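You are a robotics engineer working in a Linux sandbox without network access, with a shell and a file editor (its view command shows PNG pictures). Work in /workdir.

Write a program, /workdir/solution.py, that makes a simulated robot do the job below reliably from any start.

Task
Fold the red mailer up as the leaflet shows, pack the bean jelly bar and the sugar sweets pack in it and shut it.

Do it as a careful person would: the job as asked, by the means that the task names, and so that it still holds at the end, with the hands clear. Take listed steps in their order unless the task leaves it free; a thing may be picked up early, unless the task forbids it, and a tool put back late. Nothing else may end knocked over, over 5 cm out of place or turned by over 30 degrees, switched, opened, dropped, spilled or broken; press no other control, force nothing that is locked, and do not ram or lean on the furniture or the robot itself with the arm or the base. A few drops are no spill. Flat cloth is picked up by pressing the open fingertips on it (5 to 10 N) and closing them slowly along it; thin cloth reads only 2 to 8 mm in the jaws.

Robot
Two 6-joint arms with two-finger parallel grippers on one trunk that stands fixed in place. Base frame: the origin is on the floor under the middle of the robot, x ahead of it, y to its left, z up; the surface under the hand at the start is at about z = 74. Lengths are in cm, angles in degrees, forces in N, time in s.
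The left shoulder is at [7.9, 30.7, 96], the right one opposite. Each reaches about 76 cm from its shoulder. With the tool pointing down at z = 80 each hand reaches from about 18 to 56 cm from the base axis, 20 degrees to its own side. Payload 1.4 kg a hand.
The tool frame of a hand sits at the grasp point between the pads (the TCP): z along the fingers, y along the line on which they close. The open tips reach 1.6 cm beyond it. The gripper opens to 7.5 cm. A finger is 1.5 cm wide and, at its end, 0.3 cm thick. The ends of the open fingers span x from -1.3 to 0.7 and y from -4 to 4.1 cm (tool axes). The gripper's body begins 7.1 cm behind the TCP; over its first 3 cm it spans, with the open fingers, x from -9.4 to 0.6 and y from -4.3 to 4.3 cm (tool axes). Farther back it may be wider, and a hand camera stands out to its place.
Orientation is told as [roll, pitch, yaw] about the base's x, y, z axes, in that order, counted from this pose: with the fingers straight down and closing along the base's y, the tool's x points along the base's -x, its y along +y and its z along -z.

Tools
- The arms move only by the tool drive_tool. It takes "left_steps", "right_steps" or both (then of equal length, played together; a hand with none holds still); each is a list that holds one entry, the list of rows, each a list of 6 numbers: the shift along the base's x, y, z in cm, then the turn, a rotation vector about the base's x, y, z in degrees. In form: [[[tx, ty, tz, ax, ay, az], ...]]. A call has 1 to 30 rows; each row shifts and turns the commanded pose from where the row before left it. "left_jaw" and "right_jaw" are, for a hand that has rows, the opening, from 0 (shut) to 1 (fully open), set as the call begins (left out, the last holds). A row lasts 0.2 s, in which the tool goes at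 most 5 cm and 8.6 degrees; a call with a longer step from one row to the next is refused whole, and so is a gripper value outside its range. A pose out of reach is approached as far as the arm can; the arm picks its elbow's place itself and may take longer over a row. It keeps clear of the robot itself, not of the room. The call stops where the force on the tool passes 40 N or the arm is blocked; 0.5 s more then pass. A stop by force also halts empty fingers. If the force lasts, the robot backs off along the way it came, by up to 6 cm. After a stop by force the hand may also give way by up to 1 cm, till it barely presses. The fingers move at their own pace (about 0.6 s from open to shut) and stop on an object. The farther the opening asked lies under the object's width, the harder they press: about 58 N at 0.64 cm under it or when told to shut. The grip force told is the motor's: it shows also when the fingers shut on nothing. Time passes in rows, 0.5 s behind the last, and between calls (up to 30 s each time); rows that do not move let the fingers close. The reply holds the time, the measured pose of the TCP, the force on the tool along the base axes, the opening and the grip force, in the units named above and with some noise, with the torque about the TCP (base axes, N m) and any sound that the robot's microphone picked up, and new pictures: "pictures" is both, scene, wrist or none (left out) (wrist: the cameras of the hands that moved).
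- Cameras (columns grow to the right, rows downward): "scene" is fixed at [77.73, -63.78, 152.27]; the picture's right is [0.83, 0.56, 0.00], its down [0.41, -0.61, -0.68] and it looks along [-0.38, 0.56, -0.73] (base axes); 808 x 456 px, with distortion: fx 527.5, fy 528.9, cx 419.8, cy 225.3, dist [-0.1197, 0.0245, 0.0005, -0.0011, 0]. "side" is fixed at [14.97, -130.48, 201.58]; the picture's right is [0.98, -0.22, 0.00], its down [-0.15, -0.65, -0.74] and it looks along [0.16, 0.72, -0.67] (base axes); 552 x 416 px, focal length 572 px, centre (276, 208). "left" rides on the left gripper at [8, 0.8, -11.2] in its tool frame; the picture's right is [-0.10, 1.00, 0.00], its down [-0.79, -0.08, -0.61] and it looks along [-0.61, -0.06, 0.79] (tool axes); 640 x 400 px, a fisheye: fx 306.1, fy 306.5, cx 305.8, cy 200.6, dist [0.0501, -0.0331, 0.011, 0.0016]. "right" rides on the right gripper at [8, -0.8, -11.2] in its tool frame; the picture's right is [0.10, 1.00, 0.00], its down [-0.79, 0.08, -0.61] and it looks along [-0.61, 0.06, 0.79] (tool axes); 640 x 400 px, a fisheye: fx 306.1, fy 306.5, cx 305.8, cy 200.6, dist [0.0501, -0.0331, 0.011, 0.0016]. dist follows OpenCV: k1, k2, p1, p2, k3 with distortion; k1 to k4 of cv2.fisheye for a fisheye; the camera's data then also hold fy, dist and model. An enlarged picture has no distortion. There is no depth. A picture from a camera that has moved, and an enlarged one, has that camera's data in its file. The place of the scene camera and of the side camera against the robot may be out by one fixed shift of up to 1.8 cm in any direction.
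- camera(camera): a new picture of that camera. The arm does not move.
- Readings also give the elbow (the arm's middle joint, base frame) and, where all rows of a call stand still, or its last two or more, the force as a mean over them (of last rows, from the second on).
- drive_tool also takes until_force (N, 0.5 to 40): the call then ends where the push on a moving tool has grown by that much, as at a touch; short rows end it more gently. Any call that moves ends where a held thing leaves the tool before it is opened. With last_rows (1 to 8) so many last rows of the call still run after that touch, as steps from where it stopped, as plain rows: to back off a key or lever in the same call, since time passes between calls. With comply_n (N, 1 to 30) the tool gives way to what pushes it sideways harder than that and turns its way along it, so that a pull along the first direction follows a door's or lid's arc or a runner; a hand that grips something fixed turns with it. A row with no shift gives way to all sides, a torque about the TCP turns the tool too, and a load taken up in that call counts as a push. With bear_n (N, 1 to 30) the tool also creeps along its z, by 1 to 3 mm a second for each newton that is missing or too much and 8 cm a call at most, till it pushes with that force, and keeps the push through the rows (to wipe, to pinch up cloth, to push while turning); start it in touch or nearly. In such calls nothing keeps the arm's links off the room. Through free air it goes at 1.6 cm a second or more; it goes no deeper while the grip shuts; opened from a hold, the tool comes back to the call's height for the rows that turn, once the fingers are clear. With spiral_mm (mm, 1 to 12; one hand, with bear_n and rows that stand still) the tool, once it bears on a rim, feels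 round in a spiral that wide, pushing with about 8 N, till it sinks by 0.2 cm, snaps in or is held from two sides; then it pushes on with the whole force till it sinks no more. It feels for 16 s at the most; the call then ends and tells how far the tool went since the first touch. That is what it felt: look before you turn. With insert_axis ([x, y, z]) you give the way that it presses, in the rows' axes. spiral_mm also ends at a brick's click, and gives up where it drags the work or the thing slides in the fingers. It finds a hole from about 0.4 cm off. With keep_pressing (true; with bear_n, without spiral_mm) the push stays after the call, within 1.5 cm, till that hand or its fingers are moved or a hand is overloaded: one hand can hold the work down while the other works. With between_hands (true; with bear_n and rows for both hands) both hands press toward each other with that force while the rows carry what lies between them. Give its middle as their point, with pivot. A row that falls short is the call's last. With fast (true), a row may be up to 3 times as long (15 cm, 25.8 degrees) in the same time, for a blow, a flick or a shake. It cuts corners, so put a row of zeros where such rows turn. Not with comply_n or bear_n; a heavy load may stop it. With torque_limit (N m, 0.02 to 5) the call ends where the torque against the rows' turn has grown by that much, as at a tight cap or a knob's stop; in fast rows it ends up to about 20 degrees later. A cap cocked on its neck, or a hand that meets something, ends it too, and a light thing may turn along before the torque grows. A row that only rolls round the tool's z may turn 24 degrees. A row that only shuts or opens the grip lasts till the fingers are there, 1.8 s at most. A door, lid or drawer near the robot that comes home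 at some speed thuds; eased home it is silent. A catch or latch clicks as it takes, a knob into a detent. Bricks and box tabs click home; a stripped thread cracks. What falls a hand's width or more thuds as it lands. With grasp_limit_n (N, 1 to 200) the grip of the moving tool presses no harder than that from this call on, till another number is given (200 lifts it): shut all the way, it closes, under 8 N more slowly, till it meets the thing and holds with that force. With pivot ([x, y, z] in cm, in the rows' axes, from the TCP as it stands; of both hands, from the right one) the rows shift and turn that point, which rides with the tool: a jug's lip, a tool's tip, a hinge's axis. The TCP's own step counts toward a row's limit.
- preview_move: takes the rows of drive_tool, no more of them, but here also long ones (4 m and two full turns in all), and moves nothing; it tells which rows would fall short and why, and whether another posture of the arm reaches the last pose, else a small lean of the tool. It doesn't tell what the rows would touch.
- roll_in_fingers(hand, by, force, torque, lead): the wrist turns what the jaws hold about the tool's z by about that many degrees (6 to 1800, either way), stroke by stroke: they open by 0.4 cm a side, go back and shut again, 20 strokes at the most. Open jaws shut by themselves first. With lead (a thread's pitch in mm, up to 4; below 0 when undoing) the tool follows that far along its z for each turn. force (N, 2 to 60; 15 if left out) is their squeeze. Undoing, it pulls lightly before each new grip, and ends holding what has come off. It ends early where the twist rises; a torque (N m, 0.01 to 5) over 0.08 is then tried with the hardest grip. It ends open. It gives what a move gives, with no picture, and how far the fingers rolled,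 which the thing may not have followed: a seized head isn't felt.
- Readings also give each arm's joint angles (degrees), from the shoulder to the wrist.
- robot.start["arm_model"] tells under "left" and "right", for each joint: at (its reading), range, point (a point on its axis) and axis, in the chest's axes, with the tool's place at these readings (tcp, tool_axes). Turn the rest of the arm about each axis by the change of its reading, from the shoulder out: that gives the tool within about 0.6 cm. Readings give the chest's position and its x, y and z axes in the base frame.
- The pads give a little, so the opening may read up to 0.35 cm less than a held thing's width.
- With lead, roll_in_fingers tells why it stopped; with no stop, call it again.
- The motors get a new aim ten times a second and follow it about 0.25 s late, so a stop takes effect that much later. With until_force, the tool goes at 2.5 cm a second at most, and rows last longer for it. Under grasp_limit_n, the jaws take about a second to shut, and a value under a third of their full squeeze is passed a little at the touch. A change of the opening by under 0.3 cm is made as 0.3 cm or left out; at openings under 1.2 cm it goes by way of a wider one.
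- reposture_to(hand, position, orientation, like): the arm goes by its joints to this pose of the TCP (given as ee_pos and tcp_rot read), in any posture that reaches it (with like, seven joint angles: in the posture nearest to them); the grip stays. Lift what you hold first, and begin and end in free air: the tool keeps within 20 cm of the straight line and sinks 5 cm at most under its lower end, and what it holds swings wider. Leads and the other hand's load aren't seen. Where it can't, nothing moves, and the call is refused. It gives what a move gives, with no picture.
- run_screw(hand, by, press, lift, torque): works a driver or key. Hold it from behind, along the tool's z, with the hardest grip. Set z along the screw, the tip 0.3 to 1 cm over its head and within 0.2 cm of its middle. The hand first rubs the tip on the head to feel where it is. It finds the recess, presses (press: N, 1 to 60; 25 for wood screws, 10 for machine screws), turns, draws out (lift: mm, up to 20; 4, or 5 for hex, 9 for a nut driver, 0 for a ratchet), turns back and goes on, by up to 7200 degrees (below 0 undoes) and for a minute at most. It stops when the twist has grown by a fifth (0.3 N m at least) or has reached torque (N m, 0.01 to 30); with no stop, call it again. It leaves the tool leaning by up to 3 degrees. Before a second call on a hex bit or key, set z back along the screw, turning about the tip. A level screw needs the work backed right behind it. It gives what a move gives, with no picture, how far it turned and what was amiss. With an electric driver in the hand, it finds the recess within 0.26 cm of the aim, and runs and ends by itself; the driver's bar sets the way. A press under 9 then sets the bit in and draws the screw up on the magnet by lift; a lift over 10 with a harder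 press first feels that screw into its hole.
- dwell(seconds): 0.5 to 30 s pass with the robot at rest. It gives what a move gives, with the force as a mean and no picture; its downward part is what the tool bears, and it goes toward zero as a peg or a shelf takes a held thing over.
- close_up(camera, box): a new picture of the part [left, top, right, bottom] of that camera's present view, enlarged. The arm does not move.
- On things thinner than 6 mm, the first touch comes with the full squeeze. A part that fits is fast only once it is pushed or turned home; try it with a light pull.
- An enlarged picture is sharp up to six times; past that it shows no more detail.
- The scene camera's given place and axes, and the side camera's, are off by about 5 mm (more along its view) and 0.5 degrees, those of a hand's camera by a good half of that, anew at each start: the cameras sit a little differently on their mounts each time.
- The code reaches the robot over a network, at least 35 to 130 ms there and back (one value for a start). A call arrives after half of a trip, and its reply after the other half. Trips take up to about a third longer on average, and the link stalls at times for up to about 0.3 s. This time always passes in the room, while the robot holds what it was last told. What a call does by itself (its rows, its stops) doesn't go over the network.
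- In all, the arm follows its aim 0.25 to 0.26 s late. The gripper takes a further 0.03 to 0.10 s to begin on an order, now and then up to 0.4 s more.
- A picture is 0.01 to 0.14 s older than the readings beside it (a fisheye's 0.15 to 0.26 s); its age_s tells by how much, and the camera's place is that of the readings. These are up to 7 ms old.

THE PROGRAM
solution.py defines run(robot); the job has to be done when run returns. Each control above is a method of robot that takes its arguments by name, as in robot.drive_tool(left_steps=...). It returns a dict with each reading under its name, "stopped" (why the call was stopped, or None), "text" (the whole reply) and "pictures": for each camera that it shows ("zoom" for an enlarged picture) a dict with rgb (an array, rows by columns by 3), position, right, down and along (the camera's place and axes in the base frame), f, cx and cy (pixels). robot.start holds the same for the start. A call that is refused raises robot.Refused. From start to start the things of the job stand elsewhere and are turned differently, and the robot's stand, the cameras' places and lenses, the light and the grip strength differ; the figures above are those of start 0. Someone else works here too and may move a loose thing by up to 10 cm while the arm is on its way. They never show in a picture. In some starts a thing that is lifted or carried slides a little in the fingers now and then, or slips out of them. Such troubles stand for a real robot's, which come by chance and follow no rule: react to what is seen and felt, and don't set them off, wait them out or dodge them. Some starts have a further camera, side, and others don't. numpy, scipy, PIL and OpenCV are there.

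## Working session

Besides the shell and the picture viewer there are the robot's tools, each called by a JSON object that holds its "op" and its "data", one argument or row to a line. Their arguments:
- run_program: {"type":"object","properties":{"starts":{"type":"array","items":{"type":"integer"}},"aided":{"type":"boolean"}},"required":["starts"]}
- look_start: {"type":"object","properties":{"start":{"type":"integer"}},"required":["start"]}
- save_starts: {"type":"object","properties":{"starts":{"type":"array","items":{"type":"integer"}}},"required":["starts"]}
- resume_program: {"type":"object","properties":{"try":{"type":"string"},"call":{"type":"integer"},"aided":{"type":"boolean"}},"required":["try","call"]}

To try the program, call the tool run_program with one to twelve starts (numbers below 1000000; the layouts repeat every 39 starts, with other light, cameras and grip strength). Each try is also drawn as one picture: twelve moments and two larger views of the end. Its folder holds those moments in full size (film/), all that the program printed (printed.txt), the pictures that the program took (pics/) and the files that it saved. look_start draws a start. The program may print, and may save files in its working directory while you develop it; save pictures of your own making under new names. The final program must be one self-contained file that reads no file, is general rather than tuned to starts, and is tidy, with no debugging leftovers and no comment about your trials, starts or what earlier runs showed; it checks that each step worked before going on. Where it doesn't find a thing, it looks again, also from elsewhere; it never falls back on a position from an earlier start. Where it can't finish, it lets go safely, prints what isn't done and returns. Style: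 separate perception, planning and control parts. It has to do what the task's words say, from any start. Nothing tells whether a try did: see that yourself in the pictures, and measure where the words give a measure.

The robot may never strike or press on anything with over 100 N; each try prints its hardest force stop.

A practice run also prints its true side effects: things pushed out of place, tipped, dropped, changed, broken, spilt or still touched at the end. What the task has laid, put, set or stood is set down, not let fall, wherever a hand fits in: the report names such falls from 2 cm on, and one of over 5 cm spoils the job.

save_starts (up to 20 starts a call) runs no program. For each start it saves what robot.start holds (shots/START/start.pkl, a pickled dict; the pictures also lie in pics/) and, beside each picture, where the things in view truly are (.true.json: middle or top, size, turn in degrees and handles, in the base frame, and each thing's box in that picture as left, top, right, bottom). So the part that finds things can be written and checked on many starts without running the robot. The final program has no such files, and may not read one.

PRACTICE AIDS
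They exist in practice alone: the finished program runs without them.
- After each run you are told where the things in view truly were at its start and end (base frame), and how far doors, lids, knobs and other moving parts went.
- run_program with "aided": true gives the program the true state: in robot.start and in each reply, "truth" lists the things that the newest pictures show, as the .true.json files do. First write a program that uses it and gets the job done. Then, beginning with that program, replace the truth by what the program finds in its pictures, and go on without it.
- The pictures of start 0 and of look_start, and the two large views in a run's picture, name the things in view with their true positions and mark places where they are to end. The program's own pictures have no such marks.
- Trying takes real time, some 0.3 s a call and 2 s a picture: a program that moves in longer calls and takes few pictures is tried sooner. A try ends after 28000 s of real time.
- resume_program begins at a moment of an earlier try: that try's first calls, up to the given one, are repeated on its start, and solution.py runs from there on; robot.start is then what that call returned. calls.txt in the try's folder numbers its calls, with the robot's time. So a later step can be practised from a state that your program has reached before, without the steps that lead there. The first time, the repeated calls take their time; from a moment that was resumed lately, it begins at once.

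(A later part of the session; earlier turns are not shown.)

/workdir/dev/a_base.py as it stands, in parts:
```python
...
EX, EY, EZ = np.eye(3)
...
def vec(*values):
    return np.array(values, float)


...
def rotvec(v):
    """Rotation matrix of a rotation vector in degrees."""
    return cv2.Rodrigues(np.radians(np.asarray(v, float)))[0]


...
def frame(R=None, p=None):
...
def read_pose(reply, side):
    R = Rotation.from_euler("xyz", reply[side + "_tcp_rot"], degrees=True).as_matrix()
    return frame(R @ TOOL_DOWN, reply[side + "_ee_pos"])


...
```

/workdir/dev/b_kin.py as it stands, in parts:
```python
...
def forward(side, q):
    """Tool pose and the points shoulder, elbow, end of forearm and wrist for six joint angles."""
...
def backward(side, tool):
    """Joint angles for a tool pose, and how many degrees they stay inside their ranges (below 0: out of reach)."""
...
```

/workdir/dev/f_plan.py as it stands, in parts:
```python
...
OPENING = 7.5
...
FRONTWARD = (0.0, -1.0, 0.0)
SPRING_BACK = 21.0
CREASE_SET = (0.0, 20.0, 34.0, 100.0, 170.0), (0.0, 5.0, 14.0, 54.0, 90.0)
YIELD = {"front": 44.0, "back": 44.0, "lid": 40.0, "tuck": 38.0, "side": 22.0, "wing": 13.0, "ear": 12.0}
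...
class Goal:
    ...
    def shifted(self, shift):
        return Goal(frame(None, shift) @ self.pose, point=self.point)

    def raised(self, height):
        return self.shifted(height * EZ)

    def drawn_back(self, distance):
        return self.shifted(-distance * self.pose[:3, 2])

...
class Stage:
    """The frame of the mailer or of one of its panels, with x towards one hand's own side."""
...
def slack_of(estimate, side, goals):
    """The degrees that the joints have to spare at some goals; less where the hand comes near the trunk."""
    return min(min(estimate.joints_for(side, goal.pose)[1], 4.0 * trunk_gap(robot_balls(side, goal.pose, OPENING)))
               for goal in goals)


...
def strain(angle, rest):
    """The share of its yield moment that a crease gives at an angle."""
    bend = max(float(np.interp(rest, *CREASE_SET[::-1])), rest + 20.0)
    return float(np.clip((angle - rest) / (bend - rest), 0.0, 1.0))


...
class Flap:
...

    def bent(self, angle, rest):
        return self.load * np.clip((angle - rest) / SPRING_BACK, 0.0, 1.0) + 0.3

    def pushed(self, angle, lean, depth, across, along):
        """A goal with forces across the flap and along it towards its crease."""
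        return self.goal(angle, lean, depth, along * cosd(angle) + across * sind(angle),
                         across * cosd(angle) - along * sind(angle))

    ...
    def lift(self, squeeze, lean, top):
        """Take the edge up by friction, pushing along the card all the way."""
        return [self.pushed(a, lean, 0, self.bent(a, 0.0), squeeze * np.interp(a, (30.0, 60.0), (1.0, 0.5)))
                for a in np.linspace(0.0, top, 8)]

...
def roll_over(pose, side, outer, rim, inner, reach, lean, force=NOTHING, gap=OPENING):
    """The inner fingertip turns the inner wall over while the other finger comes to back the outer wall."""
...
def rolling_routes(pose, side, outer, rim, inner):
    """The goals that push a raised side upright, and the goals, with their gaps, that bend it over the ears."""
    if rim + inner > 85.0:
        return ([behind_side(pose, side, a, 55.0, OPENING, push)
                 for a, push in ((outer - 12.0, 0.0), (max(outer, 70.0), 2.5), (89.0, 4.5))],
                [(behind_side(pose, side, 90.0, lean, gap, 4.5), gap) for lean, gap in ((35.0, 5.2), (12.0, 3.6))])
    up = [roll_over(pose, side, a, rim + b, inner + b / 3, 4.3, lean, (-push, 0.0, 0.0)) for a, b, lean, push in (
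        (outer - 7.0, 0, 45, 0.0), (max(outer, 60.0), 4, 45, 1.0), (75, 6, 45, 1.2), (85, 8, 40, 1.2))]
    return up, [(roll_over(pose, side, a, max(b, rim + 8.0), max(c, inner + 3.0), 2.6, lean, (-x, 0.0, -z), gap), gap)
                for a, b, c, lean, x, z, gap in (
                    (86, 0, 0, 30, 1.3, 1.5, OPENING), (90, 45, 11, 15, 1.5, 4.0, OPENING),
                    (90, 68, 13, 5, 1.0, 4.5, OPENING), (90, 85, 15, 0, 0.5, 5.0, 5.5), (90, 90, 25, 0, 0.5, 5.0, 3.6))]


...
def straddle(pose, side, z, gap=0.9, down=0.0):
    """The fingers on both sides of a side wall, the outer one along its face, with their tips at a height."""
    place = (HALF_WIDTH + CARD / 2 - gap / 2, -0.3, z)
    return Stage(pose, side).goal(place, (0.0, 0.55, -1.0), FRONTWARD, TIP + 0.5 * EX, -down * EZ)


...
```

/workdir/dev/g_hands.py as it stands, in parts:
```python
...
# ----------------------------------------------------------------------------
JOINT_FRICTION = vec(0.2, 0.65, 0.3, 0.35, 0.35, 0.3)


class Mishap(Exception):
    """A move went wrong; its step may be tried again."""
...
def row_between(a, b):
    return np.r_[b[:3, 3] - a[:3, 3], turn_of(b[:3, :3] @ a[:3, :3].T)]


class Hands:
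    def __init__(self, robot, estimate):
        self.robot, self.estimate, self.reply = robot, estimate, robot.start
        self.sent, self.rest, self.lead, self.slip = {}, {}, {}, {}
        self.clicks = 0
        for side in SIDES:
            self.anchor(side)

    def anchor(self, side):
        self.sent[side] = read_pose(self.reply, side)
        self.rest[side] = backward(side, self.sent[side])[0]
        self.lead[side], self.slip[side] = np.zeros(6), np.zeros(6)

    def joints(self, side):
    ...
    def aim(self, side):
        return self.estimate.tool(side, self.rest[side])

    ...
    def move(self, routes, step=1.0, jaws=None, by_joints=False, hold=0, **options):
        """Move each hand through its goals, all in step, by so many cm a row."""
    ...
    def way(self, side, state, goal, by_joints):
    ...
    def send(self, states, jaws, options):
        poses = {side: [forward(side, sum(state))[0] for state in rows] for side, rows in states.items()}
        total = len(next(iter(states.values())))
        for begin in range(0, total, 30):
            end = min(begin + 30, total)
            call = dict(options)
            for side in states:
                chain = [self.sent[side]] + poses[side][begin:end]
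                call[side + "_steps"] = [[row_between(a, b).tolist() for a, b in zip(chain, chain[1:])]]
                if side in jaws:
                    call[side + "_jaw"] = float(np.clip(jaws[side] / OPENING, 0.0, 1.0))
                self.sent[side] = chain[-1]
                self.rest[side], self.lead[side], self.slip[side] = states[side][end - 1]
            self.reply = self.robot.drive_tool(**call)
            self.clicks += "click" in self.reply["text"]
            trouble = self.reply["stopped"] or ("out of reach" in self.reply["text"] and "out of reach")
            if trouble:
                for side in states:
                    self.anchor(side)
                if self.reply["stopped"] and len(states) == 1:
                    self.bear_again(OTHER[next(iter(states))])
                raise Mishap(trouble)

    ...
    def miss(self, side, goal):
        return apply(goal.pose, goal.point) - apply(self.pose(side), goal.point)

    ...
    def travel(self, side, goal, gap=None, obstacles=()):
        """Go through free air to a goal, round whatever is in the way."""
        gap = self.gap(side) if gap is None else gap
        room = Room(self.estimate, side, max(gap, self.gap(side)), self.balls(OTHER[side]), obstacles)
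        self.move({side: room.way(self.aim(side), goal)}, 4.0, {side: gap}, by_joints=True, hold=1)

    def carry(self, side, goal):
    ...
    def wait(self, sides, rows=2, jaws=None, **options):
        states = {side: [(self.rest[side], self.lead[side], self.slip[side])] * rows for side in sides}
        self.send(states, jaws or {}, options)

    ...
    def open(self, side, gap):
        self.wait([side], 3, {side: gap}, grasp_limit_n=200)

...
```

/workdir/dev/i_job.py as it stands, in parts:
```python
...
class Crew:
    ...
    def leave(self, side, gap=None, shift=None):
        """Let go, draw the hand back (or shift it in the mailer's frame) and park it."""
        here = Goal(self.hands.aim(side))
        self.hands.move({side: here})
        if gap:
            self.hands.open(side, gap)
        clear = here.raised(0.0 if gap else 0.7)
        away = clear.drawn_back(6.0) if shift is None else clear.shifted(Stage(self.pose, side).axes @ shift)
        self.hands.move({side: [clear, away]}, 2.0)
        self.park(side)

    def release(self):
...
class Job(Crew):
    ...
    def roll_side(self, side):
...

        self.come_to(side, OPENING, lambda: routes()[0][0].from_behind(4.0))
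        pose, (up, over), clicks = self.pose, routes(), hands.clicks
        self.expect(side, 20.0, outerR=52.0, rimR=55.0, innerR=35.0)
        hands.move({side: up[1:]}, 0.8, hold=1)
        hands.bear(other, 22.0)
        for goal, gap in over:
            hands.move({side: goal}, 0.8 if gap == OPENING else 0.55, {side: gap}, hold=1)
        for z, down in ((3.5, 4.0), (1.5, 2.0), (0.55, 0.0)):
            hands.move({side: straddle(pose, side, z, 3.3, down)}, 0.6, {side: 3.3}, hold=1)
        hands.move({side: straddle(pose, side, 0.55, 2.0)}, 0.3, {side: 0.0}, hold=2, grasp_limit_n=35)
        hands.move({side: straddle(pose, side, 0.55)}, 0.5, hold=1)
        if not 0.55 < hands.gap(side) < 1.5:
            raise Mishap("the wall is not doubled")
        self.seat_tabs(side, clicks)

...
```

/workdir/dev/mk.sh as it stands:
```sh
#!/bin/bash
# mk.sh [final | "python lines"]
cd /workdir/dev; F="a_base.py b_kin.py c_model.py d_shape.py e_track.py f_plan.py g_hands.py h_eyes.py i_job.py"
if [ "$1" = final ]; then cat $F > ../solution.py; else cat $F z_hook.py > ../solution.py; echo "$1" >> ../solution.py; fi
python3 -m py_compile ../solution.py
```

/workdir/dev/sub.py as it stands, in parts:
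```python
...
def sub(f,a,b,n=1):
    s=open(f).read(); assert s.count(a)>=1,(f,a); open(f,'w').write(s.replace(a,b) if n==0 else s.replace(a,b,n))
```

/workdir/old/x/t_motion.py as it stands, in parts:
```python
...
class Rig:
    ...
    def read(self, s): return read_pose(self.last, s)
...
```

```bash
cd /workdir/runs/077_start5; sed -n 1,88p log.txt | cut -c1-200 | grep -v "lift_side:" | head -75
```

```text
== [385] lock the right side #0
== [385] raise the right side #0
[446] 806s come_to:1628<straighten:1919 [38.4, 0.0, -0.9] off [0.2, 0.2, -0.3] outerR=47(T51) rimR=18(T12) front_earL=73(T82) back_earL=76 rimL=-7(T0) innerL=6(T-0) m0.75/0.07 1s 
[455] 820s come_to:1628<straighten:1919 [38.4, -0.1, -0.7] off [0.1, -0.0, -0.1] front=85 front_earR=79(T83) back_earR=83(T74) rimR=18(T12) front_earL=73(T82) rimL=-7(T0) m0.80/0.05 1s 
[468] 843s come_to:1628<clamp_ears:1977 [38.5, -0.4, -0.6] off [0.2, -0.3, 0.0] back=81 front_earL=73(T82) rimL=-7(T0) innerL=6(T-0) m0.92/0.03 1s 
[474] clamp_ears:1979 g3.49 at[-11.0, 0.4, 1.3] [38.3, -0.1, -0.6] back_earR=78 back=81 front_earR=82 front=85 miss [0.3, 0.1, 0.2] F [-1.3, -1.5, 1.4] plan [0.0, 0.0, 0.0]
[479] clamp_ears:1984 g0.22 at[-10.6, 0.4, 0.7] [38.5, -0.4, -0.8] back_earL=91 front_earL=91 back_earR=82 back=85 front=87 miss [-0.1, 0.1, 0.0] F [-1.2, -4.6, 15.0] plan [0.0, 0.0, -9.0]
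[483] 858s come_to:1628<roll_side:2018 [38.7, -0.5, -0.7] off [0.2, -0.1, 0.1] front=89 back=85 front_earR=79(T84) rimR=18(T12) front_earL=89 back_earL=90 rimL=-7(T0) innerL=6(T-0) m0.85/0.07 1s 
[489] roll_side:2021 g7.49 at[9.3, -1.1, 11.4] [38.4, -0.4, -0.8] back_earR=90 innerR=4 rimR=17 outerR=90 front_earR=90 miss [0.1, 0.1, -0.4] F [2.1, 0.4, -2.8] plan [-1.2, -0.0, 0.0]
[492] roll_side:2022 g0.26 at[-11.0, -0.0, -0.1] [38.4, -0.4, -0.8] front=92 miss [0.2, 0.7, 1.1] F [0.3, -0.9, 24.1] plan [0.0, 0.0, -22.0]
[495] roll_side:2024 g7.49 at[10.1, -1.5, 9.3] [38.4, -0.4, -0.8]  miss [-0.2, 0.5, 0.2] F [1.4, 0.0, -2.1] plan [-1.3, -0.0, -1.5]
[498] roll_side:2024 g7.49 at[9.0, -1.6, 7.8] [38.4, -0.4, -0.8] innerR=10 rimR=46 miss [-0.8, 0.6, 0.7] F [3.6, -1.1, 4.7] plan [-1.5, -0.0, -4.0]
[501] roll_side:2024 g7.49 at[8.7, -1.7, 7.0] [38.4, -0.4, -0.8] innerR=14 rimR=68 miss [-1.1, 0.7, 0.3] F [4.4, -2.3, 7.0] plan [-1.0, -0.0, -4.5]
[504] roll_side:2024 g5.44 at[8.9, -1.7, 6.6] [38.4, -0.4, -0.8] innerR=17 rimR=76 miss [-1.3, 0.7, -0.4] F [5.6, -5.5, 13.0] plan [-0.5, -0.0, -5.0]
[507] roll_side:2024 g3.58 at[9.0, -1.7, 6.6] [38.4, -0.4, -0.8] innerR=15 rimR=78 outerR=88 miss [-1.3, 0.7, -1.1] F [4.9, -4.9, 16.6] plan [-0.5, -0.0, -5.0]
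[510] roll_side:2026 g3.23 at[10.9, -1.6, 6.2] [38.4, -0.4, -0.8]  miss [-1.5, 1.3, -2.7] F [6.9, -10.3, 29.1] plan [0.0, 0.0, -4.0]
  [511] ! stopped in row 3 (right hand): the force on the tool passed its limit at 46 N (the readings are from after the stop); the commanded pose is now the measured one roll_side:2026<fold_side:2057
  [512] MISHAP stopped in row 3 (right hand): the force on the tool passed its limit at 46 N (the readings are from after the stop); the commanded pose is now the measured one roll_side:2026<fold_side
[526] 900s _hpersist:2372<fold_sides:2061 [38.8, -0.6, -1.1] off [0.3, -0.2, -0.0] back=79? lid=4? tuck=-4? front_earR=80(T83) back_earR=71(T80) outerR=96(T51) rimR=44 innerR=29(T4) front_earL=88(T82)
== [526] lock the right side #1
[530] 905s come_to:1628<press:1675 [38.7, -0.7, -1.1] off [0.1, -0.4, 0.1] tuck=1? front_earR=83 back_earR=80 outerR=49 innerR=6? front_earL=82 back_earL=75 rimL=1 innerL=0 m0.87/0.04 1s 
[538] 918s come_to:1628<straighten:1919 [38.6, -0.4, -1.2] off [0.1, -0.1, -0.0] front=86 m0.82/0.06 1s 
[551] 940s come_to:1628<clamp_ears:1977 [38.7, -0.6, -1.1] off [0.2, -0.2, 0.0] lid=1 m0.91/0.04 1s 
[557] clamp_ears:1979 g3.49 at[-11.0, -0.1, 0.9] [38.5, -0.4, -1.1] back_earL=76 front_earL=82 back_earR=79 innerR=4 back=80 front_earR=82 front=85 miss [0.3, 0.6, 0.6] F [-3.6, -2.8, 1.2] plan [0.0, 
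[563] clamp_ears:1984 g0.26 at[-10.7, 0.1, 0.8] [38.7, -0.5, -0.6] back_earL=90 front_earL=90 miss [0.0, 0.4, -0.1] F [-2.3, -4.8, 18.5] plan [0.0, 0.0, -9.0]
[567] 956s come_to:1628<roll_side:2018 [38.8, -0.6, -0.7] off [0.2, -0.1, 0.0] back=82 outerR=45 front_earL=89 back_earL=90 m0.85/0.06 1s 
[573] roll_side:2021 g7.49 at[7.1, -1.2, 8.7] [38.6, -0.5, -0.8] back_earR=92 innerR=6 rimR=57 outerR=90 front_earR=90 miss [0.3, 0.2, 0.7] F [2.0, -0.5, -0.6] plan [-1.2, -0.0, 0.0]
[576] roll_side:2022 g0.26 at[-11.1, -0.3, -0.1] [38.6, -0.5, -0.9] back_earR=90 front=91 miss [0.4, 1.1, 1.2] F [-1.0, -1.8, 24.7] plan [0.0, 0.0, -22.0]
[579] roll_side:2024 g7.49 at[8.1, -1.1, 8.0] [38.6, -0.5, -0.9] innerR=9 rimR=72 outerR=80 miss [0.6, 0.1, 0.3] F [0.6, -1.4, 0.2] plan [-1.3, -0.0, -1.5]
[582] roll_side:2024 g7.49 at[7.7, -1.1, 7.2] [38.6, -0.5, -0.9] rimR=82 miss [0.3, 0.1, 0.9] F [0.5, 0.2, 0.8] plan [-1.5, -0.0, -4.0]
[585] roll_side:2024 g7.49 at[7.6, -1.2, 6.1] [38.6, -0.5, -0.9] innerR=15 rimR=91 outerR=81 miss [0.1, 0.2, 1.1] F [2.8, -2.6, 4.4] plan [-1.0, -0.0, -4.5]
[588] roll_side:2024 g5.47 at[7.6, -1.1, 5.3] [38.6, -0.5, -0.9] innerR=46 rimR=75 outerR=83 miss [-0.0, 0.1, 0.9] F [2.5, -1.7, 8.3] plan [-0.5, -0.0, -5.0]
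[591] roll_side:2024 g3.58 at[7.7, -1.1, 4.3] [38.6, -0.5, -0.9] innerR=62 outerR=86 miss [0.0, 0.1, 1.1] F [2.2, -1.7, 5.4] plan [-0.5, -0.0, -5.0]
[594] roll_side:2026 g3.14 at[9.6, -0.9, 2.0] [38.6, -0.5, -0.9] innerR=78 rimR=78 outerR=88 back=88 miss [-0.3, 0.6, 1.5] F [0.9, -2.0, 2.7] plan [0.0, 0.0, -4.0]
[597] roll_side:2026 g3.14 at[9.6, -0.5, 0.3] [38.6, -0.5, -0.9] innerR=82 miss [-0.3, 0.2, 1.2] F [0.2, 0.1, 3.4] plan [0.0, 0.0, -2.0]
[600] roll_side:2026 g3.14 at[9.5, -0.5, 0.2] [38.6, -0.5, -0.9]  miss [-0.2, 0.2, 0.3] F [1.0, -2.8, 9.2] plan [0.0, 0.0, 0.0]
[603] roll_side:2027 g0.9 at[10.5, -0.4, 0.3] [38.6, -0.5, -0.8] innerR=110 rimR=70 outerR=90 miss [-0.5, 0.1, 0.3] F [3.4, -5.0, 4.6] plan [0.0, 0.0, 0.0]
[606] roll_side:2028 g0.86 at[10.6, -0.4, 0.3] [38.6, -0.5, -0.8]  miss [-0.1, 0.1, 0.2] F [-1.7, -0.3, 4.8] plan [0.0, 0.0, 0.0]
[610] seat_tabs:2038 g1.79 at[10.2, -0.5, 2.4] [38.6, -0.5, -0.8] innerR=97 rimR=72 miss [0.3, 0.2, 1.1] F [-0.2, -2.3, -0.2] plan [0.0, 0.0, 0.0]
[614] seat_tabs:2040 g0.9 at[11.0, -1.4, 1.4] [38.6, -0.5, -0.8] innerR=101 rimR=79 miss [-0.5, 1.1, 1.1] F [0.6, -3.3, 31.2] plan [0.0, 0.0, -27.0]
  [615] ! heard: click, click seat_tabs:2041<roll_side:2031
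[617] seat_tabs:2041 g0.9 at[10.6, -0.1, 2.4] [38.6, -0.5, -0.8]  miss [0.5, -0.8, -0.8] F [1.2, -5.1, 14.8] plan [0.0, 0.0, 0.0]
[621] seat_tabs:2043 g2.18 at[10.4, -0.4, 6.9] [38.6, -0.5, -0.8] innerR=99 miss [0.1, 0.1, 0.9] F [-1.6, 1.9, -2.8] plan [0.0, 0.0, 0.0]
[624] seat_tabs:2045 g0.0 at[10.0, -0.2, 6.7] [38.6, -0.5, -0.8]  miss [0.2, -0.1, 0.7] F [3.8, -2.2, 2.1] plan [0.0, 0.0, 0.0]
[629] seat_tabs:2047 g0.0 at[10.1, -0.5, 6.2] [38.7, -0.5, -0.6] innerR=86 rimR=94 miss [0.1, 0.2, 0.3] F [2.4, -4.0, 22.6] plan [0.0, 0.0, -14.0]
[632] seat_tabs:2048 g0.0 at[10.1, -0.2, 6.5] [38.7, -0.5, -0.6]  miss [0.1, -0.1, 0.1] F [0.3, -2.4, 8.2] plan [0.0, 0.0, 0.0]
[635] seat_tabs:2049 g0.0 at[10.3, -3.5, 12.4] [38.7, -0.5, -0.6]  miss [0.2, 0.3, 0.9] F [1.0, -0.7, -2.1] plan [0.0, 0.0, 0.0]
[638] 1014s seat_tabs:2052<roll_side:2031 [38.9, -0.7, -0.6] off [0.2, -0.1, 0.0] back=88 front_earR=92 back_earR=90? outerR=89 rimR=91 innerR=88 m0.82/0.06 1s 
== [638] lock the left side #0
== [638] raise the left side #0
[647] 1030s come_to:1628<press:1675 [38.8, -0.6, -0.9] off [0.1, -0.1, -0.2] front=93 front_earL=89(T82) back_earL=90(T76) m0.81/0.05 1s BAD
[716] 1114s come_to:1628<hold_side_wall:1989 [39.1, -0.5, -0.5] off [0.1, -0.2, 0.3] front_earL=83(T86) back_earL=78(T85) innerL=4? m0.79/0.07 1s 
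[725] 1127s come_to:1628<roll_side:2018 [38.8, -0.7, -0.4] off [-0.1, -0.1, 0.1] front_earL=83(T86) rimL=12(T16) innerL=6(T1) m0.78/0.14 1s 
[731] roll_side:2021 g7.49 at[-9.8, -1.8, 10.9] [38.9, -0.6, -0.6] rimL=19 back_earL=90 front_earL=90 miss [0.1, 0.8, 0.2] F [-1.5, 0.9, -2.1] plan [1.2, 0.0, 0.0]
[734] roll_side:2022 g0.86 at[10.7, -0.3, 1.9] [38.9, -0.6, -0.6]  miss [-0.4, 0.6, 0.9] F [0.9, -1.7, 22.4] plan [0.0, 0.0, -22.0]
[737] roll_side:2024 g7.49 at[-10.5, -2.1, 8.6] [38.9, -0.6, -0.6]  miss [0.3, 1.1, 0.9] F [-1.1, -2.3, -1.0] plan [1.3, 0.0, -1.5]
```

```bash
cd /workdir/dev; cat > /tmp/e.py <<'EOF'
exec(open('/workdir/dev/sub.py').read())
sub('g_hands.py', '''JOINT_FRICTION = vec(0.2, 0.65, 0.3, 0.35, 0.35, 0.3)
''', '''JOINT_FRICTION = vec(0.2, 0.65, 0.3, 0.35, 0.35, 0.3)
SAG = 0.7
''')
sub('g_hands.py', '''    def anchor(self, side):
        self.sent[side] = read_pose(self.reply, side)
        self.rest[side] = backward(side, self.sent[side])[0]
        self.lead[side], self.slip[side] = np.zeros(6), np.zeros(6)
''', '''    def anchor(self, side, sag=0.0):
        self.sent[side] = frame(None, -sag * EZ) @ read_pose(self.reply, side)
        self.rest[side] = backward(side, self.sent[side])[0]
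        self.lead[side], self.slip[side] = np.zeros(6), np.zeros(6)

    def trim(self, side):
        """In free air: book a hand's standing error, so that the following moves make up for it."""
        error = row_between(forward(side, self.rest[side])[0], read_pose(self.reply, side))
        if np.linalg.norm(error[:3]) > 0.55 or np.linalg.norm(error[3:]) > 1.5:
            sent = self.sent[side]
            self.sent[side] = frame(rotvec(error[3:]) @ sent[:3, :3], sent[:3, 3] + error[:3])
            self.wait([side])
''')
sub('g_hands.py', '''                for side in states:
                    self.anchor(side)
''', '''                for side in states:
                    self.anchor(side, SAG)
''')
sub('g_hands.py', '''        self.anchor(side)
        if np.any(lead):''', '''        self.anchor(side, SAG)
        if np.any(lead):''')
sub('g_hands.py', '''        self.move({side: room.way(self.aim(side), goal)}, 4.0, {side: gap}, by_joints=True, hold=1)
''', '''        self.move({side: room.way(self.aim(side), goal)}, 4.0, {side: gap}, by_joints=True, hold=2)
        self.trim(side)
''')
sub('f_plan.py', '''    return up, [(roll_over(pose, side, a, max(b, rim + 8.0), max(c, inner + 3.0), 2.6, lean, (-x, 0.0, -z), gap), gap)
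                for a, b, c, lean, x, z, gap in (
                    (86, 0, 0, 30, 1.3, 1.5, OPENING), (90, 45, 11, 15, 1.5, 4.0, OPENING),
                    (90, 68, 13, 5, 1.0, 4.5, OPENING), (90, 85, 15, 0, 0.5, 5.0, 5.5), (90, 90, 25, 0, 0.5, 5.0, 3.6))]
''', '''    return up, [(roll_over(pose, side, a, max(b, rim + 8.0), max(c, inner + 3.0), reach, lean, (-x, 0.0, -z), gap), gap)
                for a, b, c, reach, lean, x, z, gap in (
                    (87, 0, 0, 3.5, 30, 2.0, 0.8, OPENING), (90, 45, 11, 3.4, 15, 2.8, 3.2, OPENING),
                    (90, 68, 13, 3.2, 5, 2.0, 4.3, OPENING), (90, 85, 15, 3.0, 0, 1.2, 5.0, 5.7),
                    (90, 90, 28, 2.8, 0, 0.7, 5.5, 3.8))]
''')
sub('i_job.py', '''        for z, down in ((3.5, 4.0), (1.5, 2.0), (0.55, 0.0)):
            hands.move({side: straddle(pose, side, z, 3.3, down)}, 0.6, {side: 3.3}, hold=1)
''', '''        for z, down in ((4.4, 5.0), (3.2, 4.0), (1.5, 2.0), (0.55, 0.0)):
            goal = straddle(pose, side, z, 3.4, down)
            hands.move({side: goal}, 0.6, {side: 3.4}, hold=1)
            if hands.miss(side, goal)[2] < -1.5:
                raise Mishap("the inner wall does not go over")
''')
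sub('i_job.py', '''        away = clear.drawn_back(6.0) if shift is None else clear.shifted(Stage(self.pose, side).axes @ shift)
        self.hands.move({side: [clear, away]}, 2.0)
''', '''        away = clear.drawn_back(6.0) if shift is None else clear.shifted(Stage(self.pose, side).axes @ shift)
        ways = [away, clear.drawn_back(3.0).raised(3.0), clear.shifted((2.0, 0.0, 4.0))]
        self.hands.move({side: [clear, max(ways, key=lambda way: min(slack_of(self.estimate, side, [way]), 0.0))]}, 2.0)
''')
sub('f_plan.py', '''SPRING_BACK = 21.0
''', '''''')
sub('f_plan.py', '''    def bent(self, angle, rest):
        return self.load * np.clip((angle - rest) / SPRING_BACK, 0.0, 1.0) + 0.3

''', '''''')
sub('f_plan.py', '''        return [self.pushed(a, lean, 0, self.bent(a, 0.0), squeeze * np.interp(a, (30.0, 60.0), (1.0, 0.5)))
''', '''        return [self.pushed(a, lean, 0, 0.3 + self.load * strain(a, 0.0), squeeze * np.interp(a, (30, 60), (1.0, 0.5)))
''')
EOF
python3 /tmp/e.py; ./mk.sh "OPT['resume']=('/workdir/runs/077_start5/S0801.pkl','lay the bean'); OPT['peek']=('lay_in','set_down','fold','bend_tuck','lower_lid','crease_tuck','tuck_in','back_up'); OPT['cams']=('scene',)"; cat sub.py
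```

```text
import os; os.chdir('/workdir/dev')
def sub(f,a,b,n=1):
    s=open(f).read(); assert s.count(a)>=1,(f,a); open(f,'w').write(s.replace(a,b) if n==0 else s.replace(a,b,n))
```

{"op": "resume_program", "data": {
  "try": "077_start5",
  "call": 801,
  "aided": true
}}

```text
start 5: the program ran to its end; ended at 1300 s after 99 calls; force stops 2, the hardest at 46 N; side effects: none; picture: runs/078_start5/film.png
truly, at the start (base frame, cm): red mailer middle [48.2, -7.3, 74.1], turned 73.0 degrees; bean jelly bar middle [62.0, 37.3, 74.9], turned 104.0 degrees; red mailer inside top [47.8, -7.2, 74.3], turned 73.0 degrees; sugar sweets pack middle [58.8, -39.5, 74.9], turned -85.0 degrees; red mailer left inner wall middle [41.9, -27.3, 74.1], turned to 0.0 degrees (shut 90.0, open 0.0); red mailer left wall top middle [43.0, -24.0, 74.1], turned to 0.0 degrees (shut 90.0, open 0.0); red mailer left outer wall middle [44.0, -20.7, 74.1], turned to 0.0 degrees (shut 90.0, open 0.0); red mailer left back ear middle [34.9, -17.3, 74.1], turned to 0.0 degrees (shut 90.0, open 0.0); red mailer left front ear middle [53.4, -23.1, 74.1], turned to -0.0 degrees (shut 90.0, open 0.0)
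truly, at the end (base frame, cm): red mailer middle [38.9, -0.4, 74.1], turned -90.0 degrees; bean jelly bar middle [41.9, -0.7, 75.2], turned -90.0 degrees; red mailer inside top [39.3, -0.4, 74.3], turned -90.0 degrees; sugar sweets pack middle [37.2, -0.1, 76.1], turned 90.0 degrees; red mailer tuck flap middle [45.8, -0.4, 96.2], turned to 1.0 degrees (shut 90.0, open 0.0); red mailer lid middle [45.7, -0.4, 86.9], turned to 0.2 degrees (shut 90.0, open 0.0); red mailer left lid wing middle [45.8, 11.6, 87.1], turned to 0.6 degrees (shut 90.0, open 0.0); red mailer left wall top middle [39.0, 10.1, 80.4], turned to 92.8 degrees (shut 90.0, open 0.0); red mailer right lid wing middle [45.7, -12.5, 87.1], turned to 1.3 degrees (shut 90.0, open 0.0); red mailer back wall middle [45.6, -0.4, 77.3], turned to 89.2 degrees (shut 90.0, open 0.0); red mailer left inner wall middle [39.0, 9.7, 77.3], turned to 86.5 degrees (shut 90.0, open 0.0); red mailer left outer wall middle [39.0, 10.4, 77.3], turned to 89.6 degrees (shut 90.0, open 0.0); red mailer right wall top middle [38.9, -10.9, 80.4], turned to 92.0 degrees (shut 90.0, open 0.0); red mailer front wall middle [32.2, -0.4, 77.3], turned to 89.0 degrees (shut 90.0, open 0.0); red mailer right front ear middle [35.2, -10.9, 77.2], turned to 89.6 degrees (shut 90.0, open 0.0); red mailer right inner wall middle [38.9, -10.5, 77.3], turned to 87.4 degrees (shut 90.0, open 0.0)
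truly, parts that move: red mailer left inner wall turns from 90 (shut) to 0 (open) degrees: 0 at the start, -1.3 to 110.3 on the way, 86.5 at the end; red mailer left wall top turns from 90 (shut) to 0 (open) degrees: 0 at the start, -11.5 to 98.4 on the way, 92.8 at the end; red mailer left outer wall turns from 90 (shut) to 0 (open) degrees: 0 at the start, -0.7 to 90.4 on the way, 89.6 at the end; red mailer left back ear turns from 90 (shut) to 0 (open) degrees: 0 at the start, 0 to 144.5 on the way, 89.6 at the end; red mailer left front ear turns from 90 (shut) to 0 (open) degrees: -0 at the start, -11.5 to 156.6 on the way, 89.6 at the end; red mailer right lid wing turns from 90 (shut) to 0 (open) degrees: 0 at the start, 0 to 3.5 on the way, 1.3 at the end; red mailer right back ear turns from 90 (shut) to 0 (open) degrees: 0 at the start, -5.6 to 141 on the way, 89.6 at the end; red mailer right inner wall turns from 90 (shut) to 0 (open) degrees: 0 at the start, 0 to 110.3 on the way, 87.4 at the end
Stopped (out of reach). Not done: bend the wings and the tuck flap, shut the lid.
CRASH
```

```bash
cd /workdir/runs/078_start5; cut -c1-220 log.txt
```

```text
== [801] lay the bean jelly bar in #0
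  [802] bean left 0.83 [44.1, 39.0, 1.5] true [44.0, 38.7, 74.9] 1.0 0 
  [805] bean left 0.85 [44.1, 39.0, 1.5] true [44.0, 38.7, 74.9] 1.0 0 
[812] lay_in:2092 g4.51 at[-22.0, 0.6, 2.8] [39.1, -0.4, -0.4] rimR=92 miss [0.0, 0.1, 0.2] F [0.5, 1.7, -2.1] plan [0.0, 0.0, 0.0]
[815] 1211s lay_in:2093<logged:2382 [39.1, -0.6, -0.3] off [-0.1, -0.1, 0.1]  m0.68/0.20 0s 
[817] lay_in:2096 g4.51 at[-0.3, 0.2, 8.5] [39.1, -0.4, -0.5]  miss [0.3, 0.5, 0.6] F [-6.1, -3.2, -0.7] plan [0.0, 0.0, 0.0]
[819] lay_in:2097 g4.51 at[-0.4, 2.9, 1.8] [39.1, -0.4, -0.5]  miss [0.4, 0.3, 0.3] F [-1.4, -1.5, 0.7] plan [0.0, 0.0, 0.0]
[823] set_down:1785 g4.51 at[-0.0, 3.1, 1.4] [39.1, -0.4, -0.5]  miss [0.0, 0.1, 0.1] F [-0.5, 0.6, 3.1] plan [0.0, 0.0, -1.0]
[826] lay_in:2099 g5.18 at[-0.4, 0.8, 9.0] [39.1, -0.4, -0.5]  miss [0.4, -0.2, 0.1] F [2.2, 2.0, -1.4] plan [0.0, 0.0, 0.0]
  [827] bean left 0.63 [42.1, -0.9, -90.0] true [42.0, -0.7, 75.2] -91.0 0 
  [828] bean scene 0.64 [42.2, -0.8, -90.0] true [42.0, -0.7, 75.2] -91.0 0 
  [829] bean side 0.49 [35.8, -1.0, -98.5] true [42.0, -0.7, 75.2] -91.0 0 
== [830] lay the sugar sweets pack in #0
  [831] suga right 0.83 [43.2, -38.6, 0.0] true [42.9, -38.4, 74.9] 0.0 0 
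  [834] suga right 0.89 [43.0, -38.7, 0.0] true [42.9, -38.4, 74.9] 0.0 0 
[841] lay_in:2092 g5.15 at[21.9, -2.3, 2.3] [39.1, -0.4, -0.4]  miss [0.1, 0.2, 0.1] F [-0.1, 2.4, -0.9] plan [0.0, 0.0, 0.0]
[844] 1246s lay_in:2093<logged:2382 [39.0, -0.7, -0.3] off [-0.1, -0.2, 0.1]  m0.81/0.13 0s 
[846] lay_in:2096 g5.15 at[0.1, -2.1, 8.3] [39.1, -0.4, -0.5]  miss [-0.1, -0.0, 0.2] F [3.4, -2.6, -0.3] plan [0.0, 0.0, 0.0]
[848] lay_in:2097 g5.15 at[-0.2, -1.5, 2.0] [39.1, -0.4, -0.5]  miss [0.2, -0.1, -0.5] F [-1.0, -0.5, 4.4] plan [0.0, 0.0, 0.0]
[852] set_down:1785 g5.15 at[-0.2, -1.6, 1.9] [39.1, -0.4, -0.5]  miss [0.2, -0.0, -1.0] F [3.5, -3.3, 6.9] plan [0.0, 0.0, -1.0]
[855] lay_in:2099 g5.95 at[0.1, -2.3, 8.3] [39.0, -0.4, -0.1]  miss [-0.1, 0.2, 0.2] F [0.3, 1.0, -1.6] plan [0.0, 0.0, 0.0]
  [856] suga right 0.53 [35.4, -7.5, -175.5] true [37.2, -0.1, 76.1] 90.0 23 
  [857] suga scene 0.50 [32.9, 4.6, 88.5] true [37.2, -0.1, 76.1] 90.0 23 
  [858] suga side 0.45 [32.3, 1.3, -85.5] true [37.2, -0.1, 76.1] 90.0 23 
== [860] bend the right wing #0
[864] 1268s come_to:1635<grip_card:1688 [39.0, -0.6, -0.2] off [0.0, -0.1, -0.1]  m0.72/0.14 0s 
  [865] ! left hand out of reach, approached as far as the arm can: row 1 (row 1: joint 4 at its end (1 is at the shoulder); short by 0.6 cm and 2.0 degrees) come_to:1638<grip_card:1688
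  [865] MISHAP out of reach come_to:1638<grip_card:1688<hold_tuck:2111
  [869] ! left hand out of reach, approached as far as the arm can: row 2 (row 2: joint 4 at its end (1 is at the shoulder); short by 2.1 cm and 0.0 degrees) leave:1650<back_off:1668
  [869] MISHAP out of reach leave:1650<back_off:1668<_hpersist:2383
[874] 1274s _hpersist:2383<bend_lid_flaps:2140 [39.1, -0.5, -0.3] off [0.1, -0.1, -0.2] tuck=-2 m0.77/0.14 1s 
== [874] bend the right wing #1
  [877] ! left hand out of reach, approached as far as the arm can: row 8 (row 8: joint 4 at its end (1 is at the shoulder); short by 2.3 cm and 3.0 degrees) travel:1624<come_to:1634
  [877] MISHAP out of reach travel:1624<come_to:1634<grip_card:1688
  [878] ! left hand out of reach, approached as far as the arm can: row 1 (row 1: joint 4 at its end (1 is at the shoulder); short by 0.4 cm and 1.0 degrees) back_off:1667<_hpersist:2383
  [878] MISHAP out of reach back_off:1667<_hpersist:2383<bend_lid_flaps:2140
[883] 1283s _hpersist:2383<bend_lid_flaps:2140 [39.0, -0.5, -0.1] off [0.1, -0.1, 0.1] tuck=-2(T1) wingR=-0 m0.72/0.19 1s 
== [883] bend the right wing #2
[889] 1290s come_to:1635<grip_card:1688 [39.1, -0.5, -0.3] off [0.1, -0.1, -0.2] tuck=-4(T1) m0.78/0.14 0s 
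  [890] ! left hand out of reach, approached as far as the arm can: row 1 (row 1: joint 4 at its end (1 is at the shoulder); short by 0.5 cm and 3.0 degrees) come_to:1638<grip_card:1688
  [890] MISHAP out of reach come_to:1638<grip_card:1688<hold_tuck:2111
  [894] ! left hand out of reach, approached as far as the arm can: row 2 (row 2: joint 4 at its end (1 is at the shoulder); short by 1.5 cm and 0.0 degrees) leave:1650<back_off:1668
  [894] MISHAP out of reach leave:1650<back_off:1668<_hpersist:2383
  [895] ! left hand out of reach, approached as far as the arm can: row 1 (row 1: joint 4 at its end (1 is at the shoulder); short by 0.3 cm and 1.0 degrees) back_off:1670<_hpersist:2383
  [895] MISHAP out of reach back_off:1670<_hpersist:2383<bend_lid_flaps:2140
  [899] ! left hand out of reach, approached as far as the arm can: row 2 (row 2: joint 4 at its end (1 is at the shoulder); short by 2.0 cm and 0.0 degrees) leave:1650<back_off:1668
  [899] MISHAP out of reach leave:1650<back_off:1668
  [900] ! left hand out of reach, approached as far as the arm can: row 1 (row 1: joint 4 at its end (1 is at the shoulder); short by 0.3 cm and 1.0 degrees) back_off:1670
  [900] MISHAP out of reach back_off:1670
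Traceback (most recent call last):
  File "solution.py", line 1613, in persist
    act(count)
    ~~~^^^^^^^
  File "solution.py", line 2382, in logged
    save_job(self, what); log(f'== [{SPY.n}] {what} #{count}'); act(count)
                                                                ~~~^^^^^^^
  File "solution.py", line 2140, in <lambda>
    self.persist(f"bend the {side} wing", lambda count: self.fold_wing(side, count),
                                                        ~~~~~~~~~~~~~~^^^^^^^^^^^^^
  File "solution.py", line 2117, in fold_wing
    self.hold_tuck(OTHER[side], 16.0 if side == "right" else 12.0)
    ~~~~~~~~~~~~~~^^^^^^^^^^^^^^^^^^^^^^^^^^^^^^^^^^^^^^^^^^^^^^^^
  File "solution.py", line 2111, in hold_tuck
    self.grip_card(side, lambda: tuck_grip(self.pose, side, self.estimate.angles))
    ~~~~~~~~~~~~~~^^^^^^^^^^^^^^^^^^^^^^^^^^^^^^^^^^^^^^^^^^^^^^^^^^^^^^^^^^^^^^^^
  File "solution.py", line 1688, in grip_card
    self.come_to(side, 5.5, lambda: plan().from_behind(5.0))
    ~~~~~~~~~~~~^^^^^^^^^^^^^^^^^^^^^^^^^^^^^^^^^^^^^^^^^^^^
  File "solution.py", line 1638, in come_to
    self.hands.move({side: plan()}, 2.0, hold=1)
    ~~~~~~~~~~~~~~~^^^^^^^^^^^^^^^^^^^^^^^^^^^^^
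  File "solution.py", line 2412, in _hmove
    _move(self, routes, *a, **k); f = sys._getframe(1)
    ~~~~~^^^^^^^^^^^^^^^^^^^^^^^
  File "solution.py", line 1379, in move
    self.send({side: rows[1:] + rows[-1:] * hold for side, rows in states.items()}, jaws or {}, options)
    ~~~~~~~~~^^^^^^^^^^^^^^^^^^^^^^^^^^^^^^^^^^^^^^^^^^^^^^^^^^^^^^^^^^^^^^^^^^^^^^^^^^^^^^^^^^^^^^^^^^^
  File "solution.py", line 1421, in send
    raise Mishap(trouble)
<run_path>.Mishap: out of reach

During handling of the above exception, another exception occurred:

Traceback (most recent call last):
  File "solution.py", line 1668, in back_off
    self.leave(side, min(OPENING, self.hands.gap(side) + 2.0) if self.hands.gap(side) > 0.1 else None)
    ~~~~~~~~~~^^^^^^^^^^^^^^^^^^^^^^^^^^^^^^^^^^^^^^^^^^^^^^^^^^^^^^^^^^^^^^^^^^^^^^^^^^^^^^^^^^^^^^^^
  File "solution.py", line 1650, in leave
    self.hands.move({side: [clear, max(ways, key=lambda way: min(slack_of(self.estimate, side, [way]), 0.0))]}, 2.0)
    ~~~~~~~~~~~~~~~^^^^^^^^^^^^^^^^^^^^^^^^^^^^^^^^^^^^^^^^^^^^^^^^^^^^^^^^^^^^^^^^^^^^^^^^^^^^^^^^^^^^^^^^^^^^^^^^^
  File "solution.py", line 2412, in _hmove
    _move(self, routes, *a, **k); f = sys._getframe(1)
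    ~~~~~^^^^^^^^^^^^^^^^^^^^^^^
  File "solution.py", line 1379, in move
    self.send({side: rows[1:] + rows[-1:] * hold for side, rows in states.items()}, jaws or {}, options)
    ~~~~~~~~~^^^^^^^^^^^^^^^^^^^^^^^^^^^^^^^^^^^^^^^^^^^^^^^^^^^^^^^^^^^^^^^^^^^^^^^^^^^^^^^^^^^^^^^^^^^
  File "solution.py", line 1421, in send
    raise Mishap(trouble)
<run_path>.Mishap: out of reach

During handling of the above exception, another exception occurred:

Traceback (most recent call last):
  File "solution.py", line 2238, in run
    step()
    ~~~~^^
  File "solution.py", line 2140, in bend_lid_flaps
    self.persist(f"bend the {side} wing", lambda count: self.fold_wing(side, count),
    ~~~~~~~~~~~~^^^^^^^^^^^^^^^^^^^^^^^^^^^^^^^^^^^^^^^^^^^^^^^^^^^^^^^^^^^^^^^^^^^^
  File "solution.py", line 2383, in _hpersist
    return _persist(self, what, logged, done, *a, **k)
  File "solution.py", line 1615, in persist
    self.back_off()
    ~~~~~~~~~~~~~^^
  File "solution.py", line 1670, in back_off
    self.hands.ease(side)
    ~~~~~~~~~~~~~~~^^^^^^
  File "solution.py", line 1497, in ease
    self.move({side: here})
    ~~~~~~~~~^^^^^^^^^^^^^^
  File "solution.py", line 2412, in _hmove
    _move(self, routes, *a, **k); f = sys._getframe(1)
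    ~~~~~^^^^^^^^^^^^^^^^^^^^^^^
  File "solution.py", line 1379, in move
    self.send({side: rows[1:] + rows[-1:] * hold for side, rows in states.items()}, jaws or {}, options)
    ~~~~~~~~~^^^^^^^^^^^^^^^^^^^^^^^^^^^^^^^^^^^^^^^^^^^^^^^^^^^^^^^^^^^^^^^^^^^^^^^^^^^^^^^^^^^^^^^^^^^
  File "solution.py", line 1421, in send
    raise Mishap(trouble)
<run_path>.Mishap: out of reach

During handling of the above exception, another exception occurred:

Traceback (most recent call last):
  File "solution.py", line 1668, in back_off
    self.leave(side, min(OPENING, self.hands.gap(side) + 2.0) if self.hands.gap(side) > 0.1 else None)
    ~~~~~~~~~~^^^^^^^^^^^^^^^^^^^^^^^^^^^^^^^^^^^^^^^^^^^^^^^^^^^^^^^^^^^^^^^^^^^^^^^^^^^^^^^^^^^^^^^^
  File "solution.py", line 1650, in leave
    self.hands.move({side: [clear, max(ways, key=lambda way: min(slack_of(self.estimate, side, [way]), 0.0))]}, 2.0)
    ~~~~~~~~~~~~~~~^^^^^^^^^^^^^^^^^^^^^^^^^^^^^^^^^^^^^^^^^^^^^^^^^^^^^^^^^^^^^^^^^^^^^^^^^^^^^^^^^^^^^^^^^^^^^^^^^
  File "solution.py", line 2412, in _hmove
    _move(self, routes, *a, **k); f = sys._getframe(1)
    ~~~~~^^^^^^^^^^^^^^^^^^^^^^^
  File "solution.py", line 1379, in move
    self.send({side: rows[1:] + rows[-1:] * hold for side, rows in states.items()}, jaws or {}, options)
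    ~~~~~~~~~^^^^^^^^^^^^^^^^^^^^^^^^^^^^^^^^^^^^^^^^^^^^^^^^^^^^^^^^^^^^^^^^^^^^^^^^^^^^^^^^^^^^^^^^^^^
  File "solution.py", line 1421, in send
    raise Mishap(trouble)
<run_path>.Mishap: out of reach

During handling of the above exception, another exception occurred:

Traceback (most recent call last):
  File "solution.py", line 2397, in run
    try: _run(SPY)
         ~~~~^^^^^
  File "solution.py", line 2241, in run
    job.back_off()
    ~~~~~~~~~~~~^^
  File "solution.py", line 1670, in back_off
    self.hands.ease(side)
    ~~~~~~~~~~~~~~~^^^^^^
  File "solution.py", line 1497, in ease
    self.move({side: here})
    ~~~~~~~~~^^^^^^^^^^^^^^
  File "solution.py", line 2412, in _hmove
    _move(self, routes, *a, **k); f = sys._getframe(1)
    ~~~~~^^^^^^^^^^^^^^^^^^^^^^^
  File "solution.py", line 1379, in move
    self.send({side: rows[1:] + rows[-1:] * hold for side, rows in states.items()}, jaws or {}, options)
    ~~~~~~~~~^^^^^^^^^^^^^^^^^^^^^^^^^^^^^^^^^^^^^^^^^^^^^^^^^^^^^^^^^^^^^^^^^^^^^^^^^^^^^^^^^^^^^^^^^^^
  File "solution.py", line 1421, in send
    raise Mishap(trouble)
<run_path>.Mishap: out of reach

END 900 calls 1300.3 s; real 113 cpu 13
```

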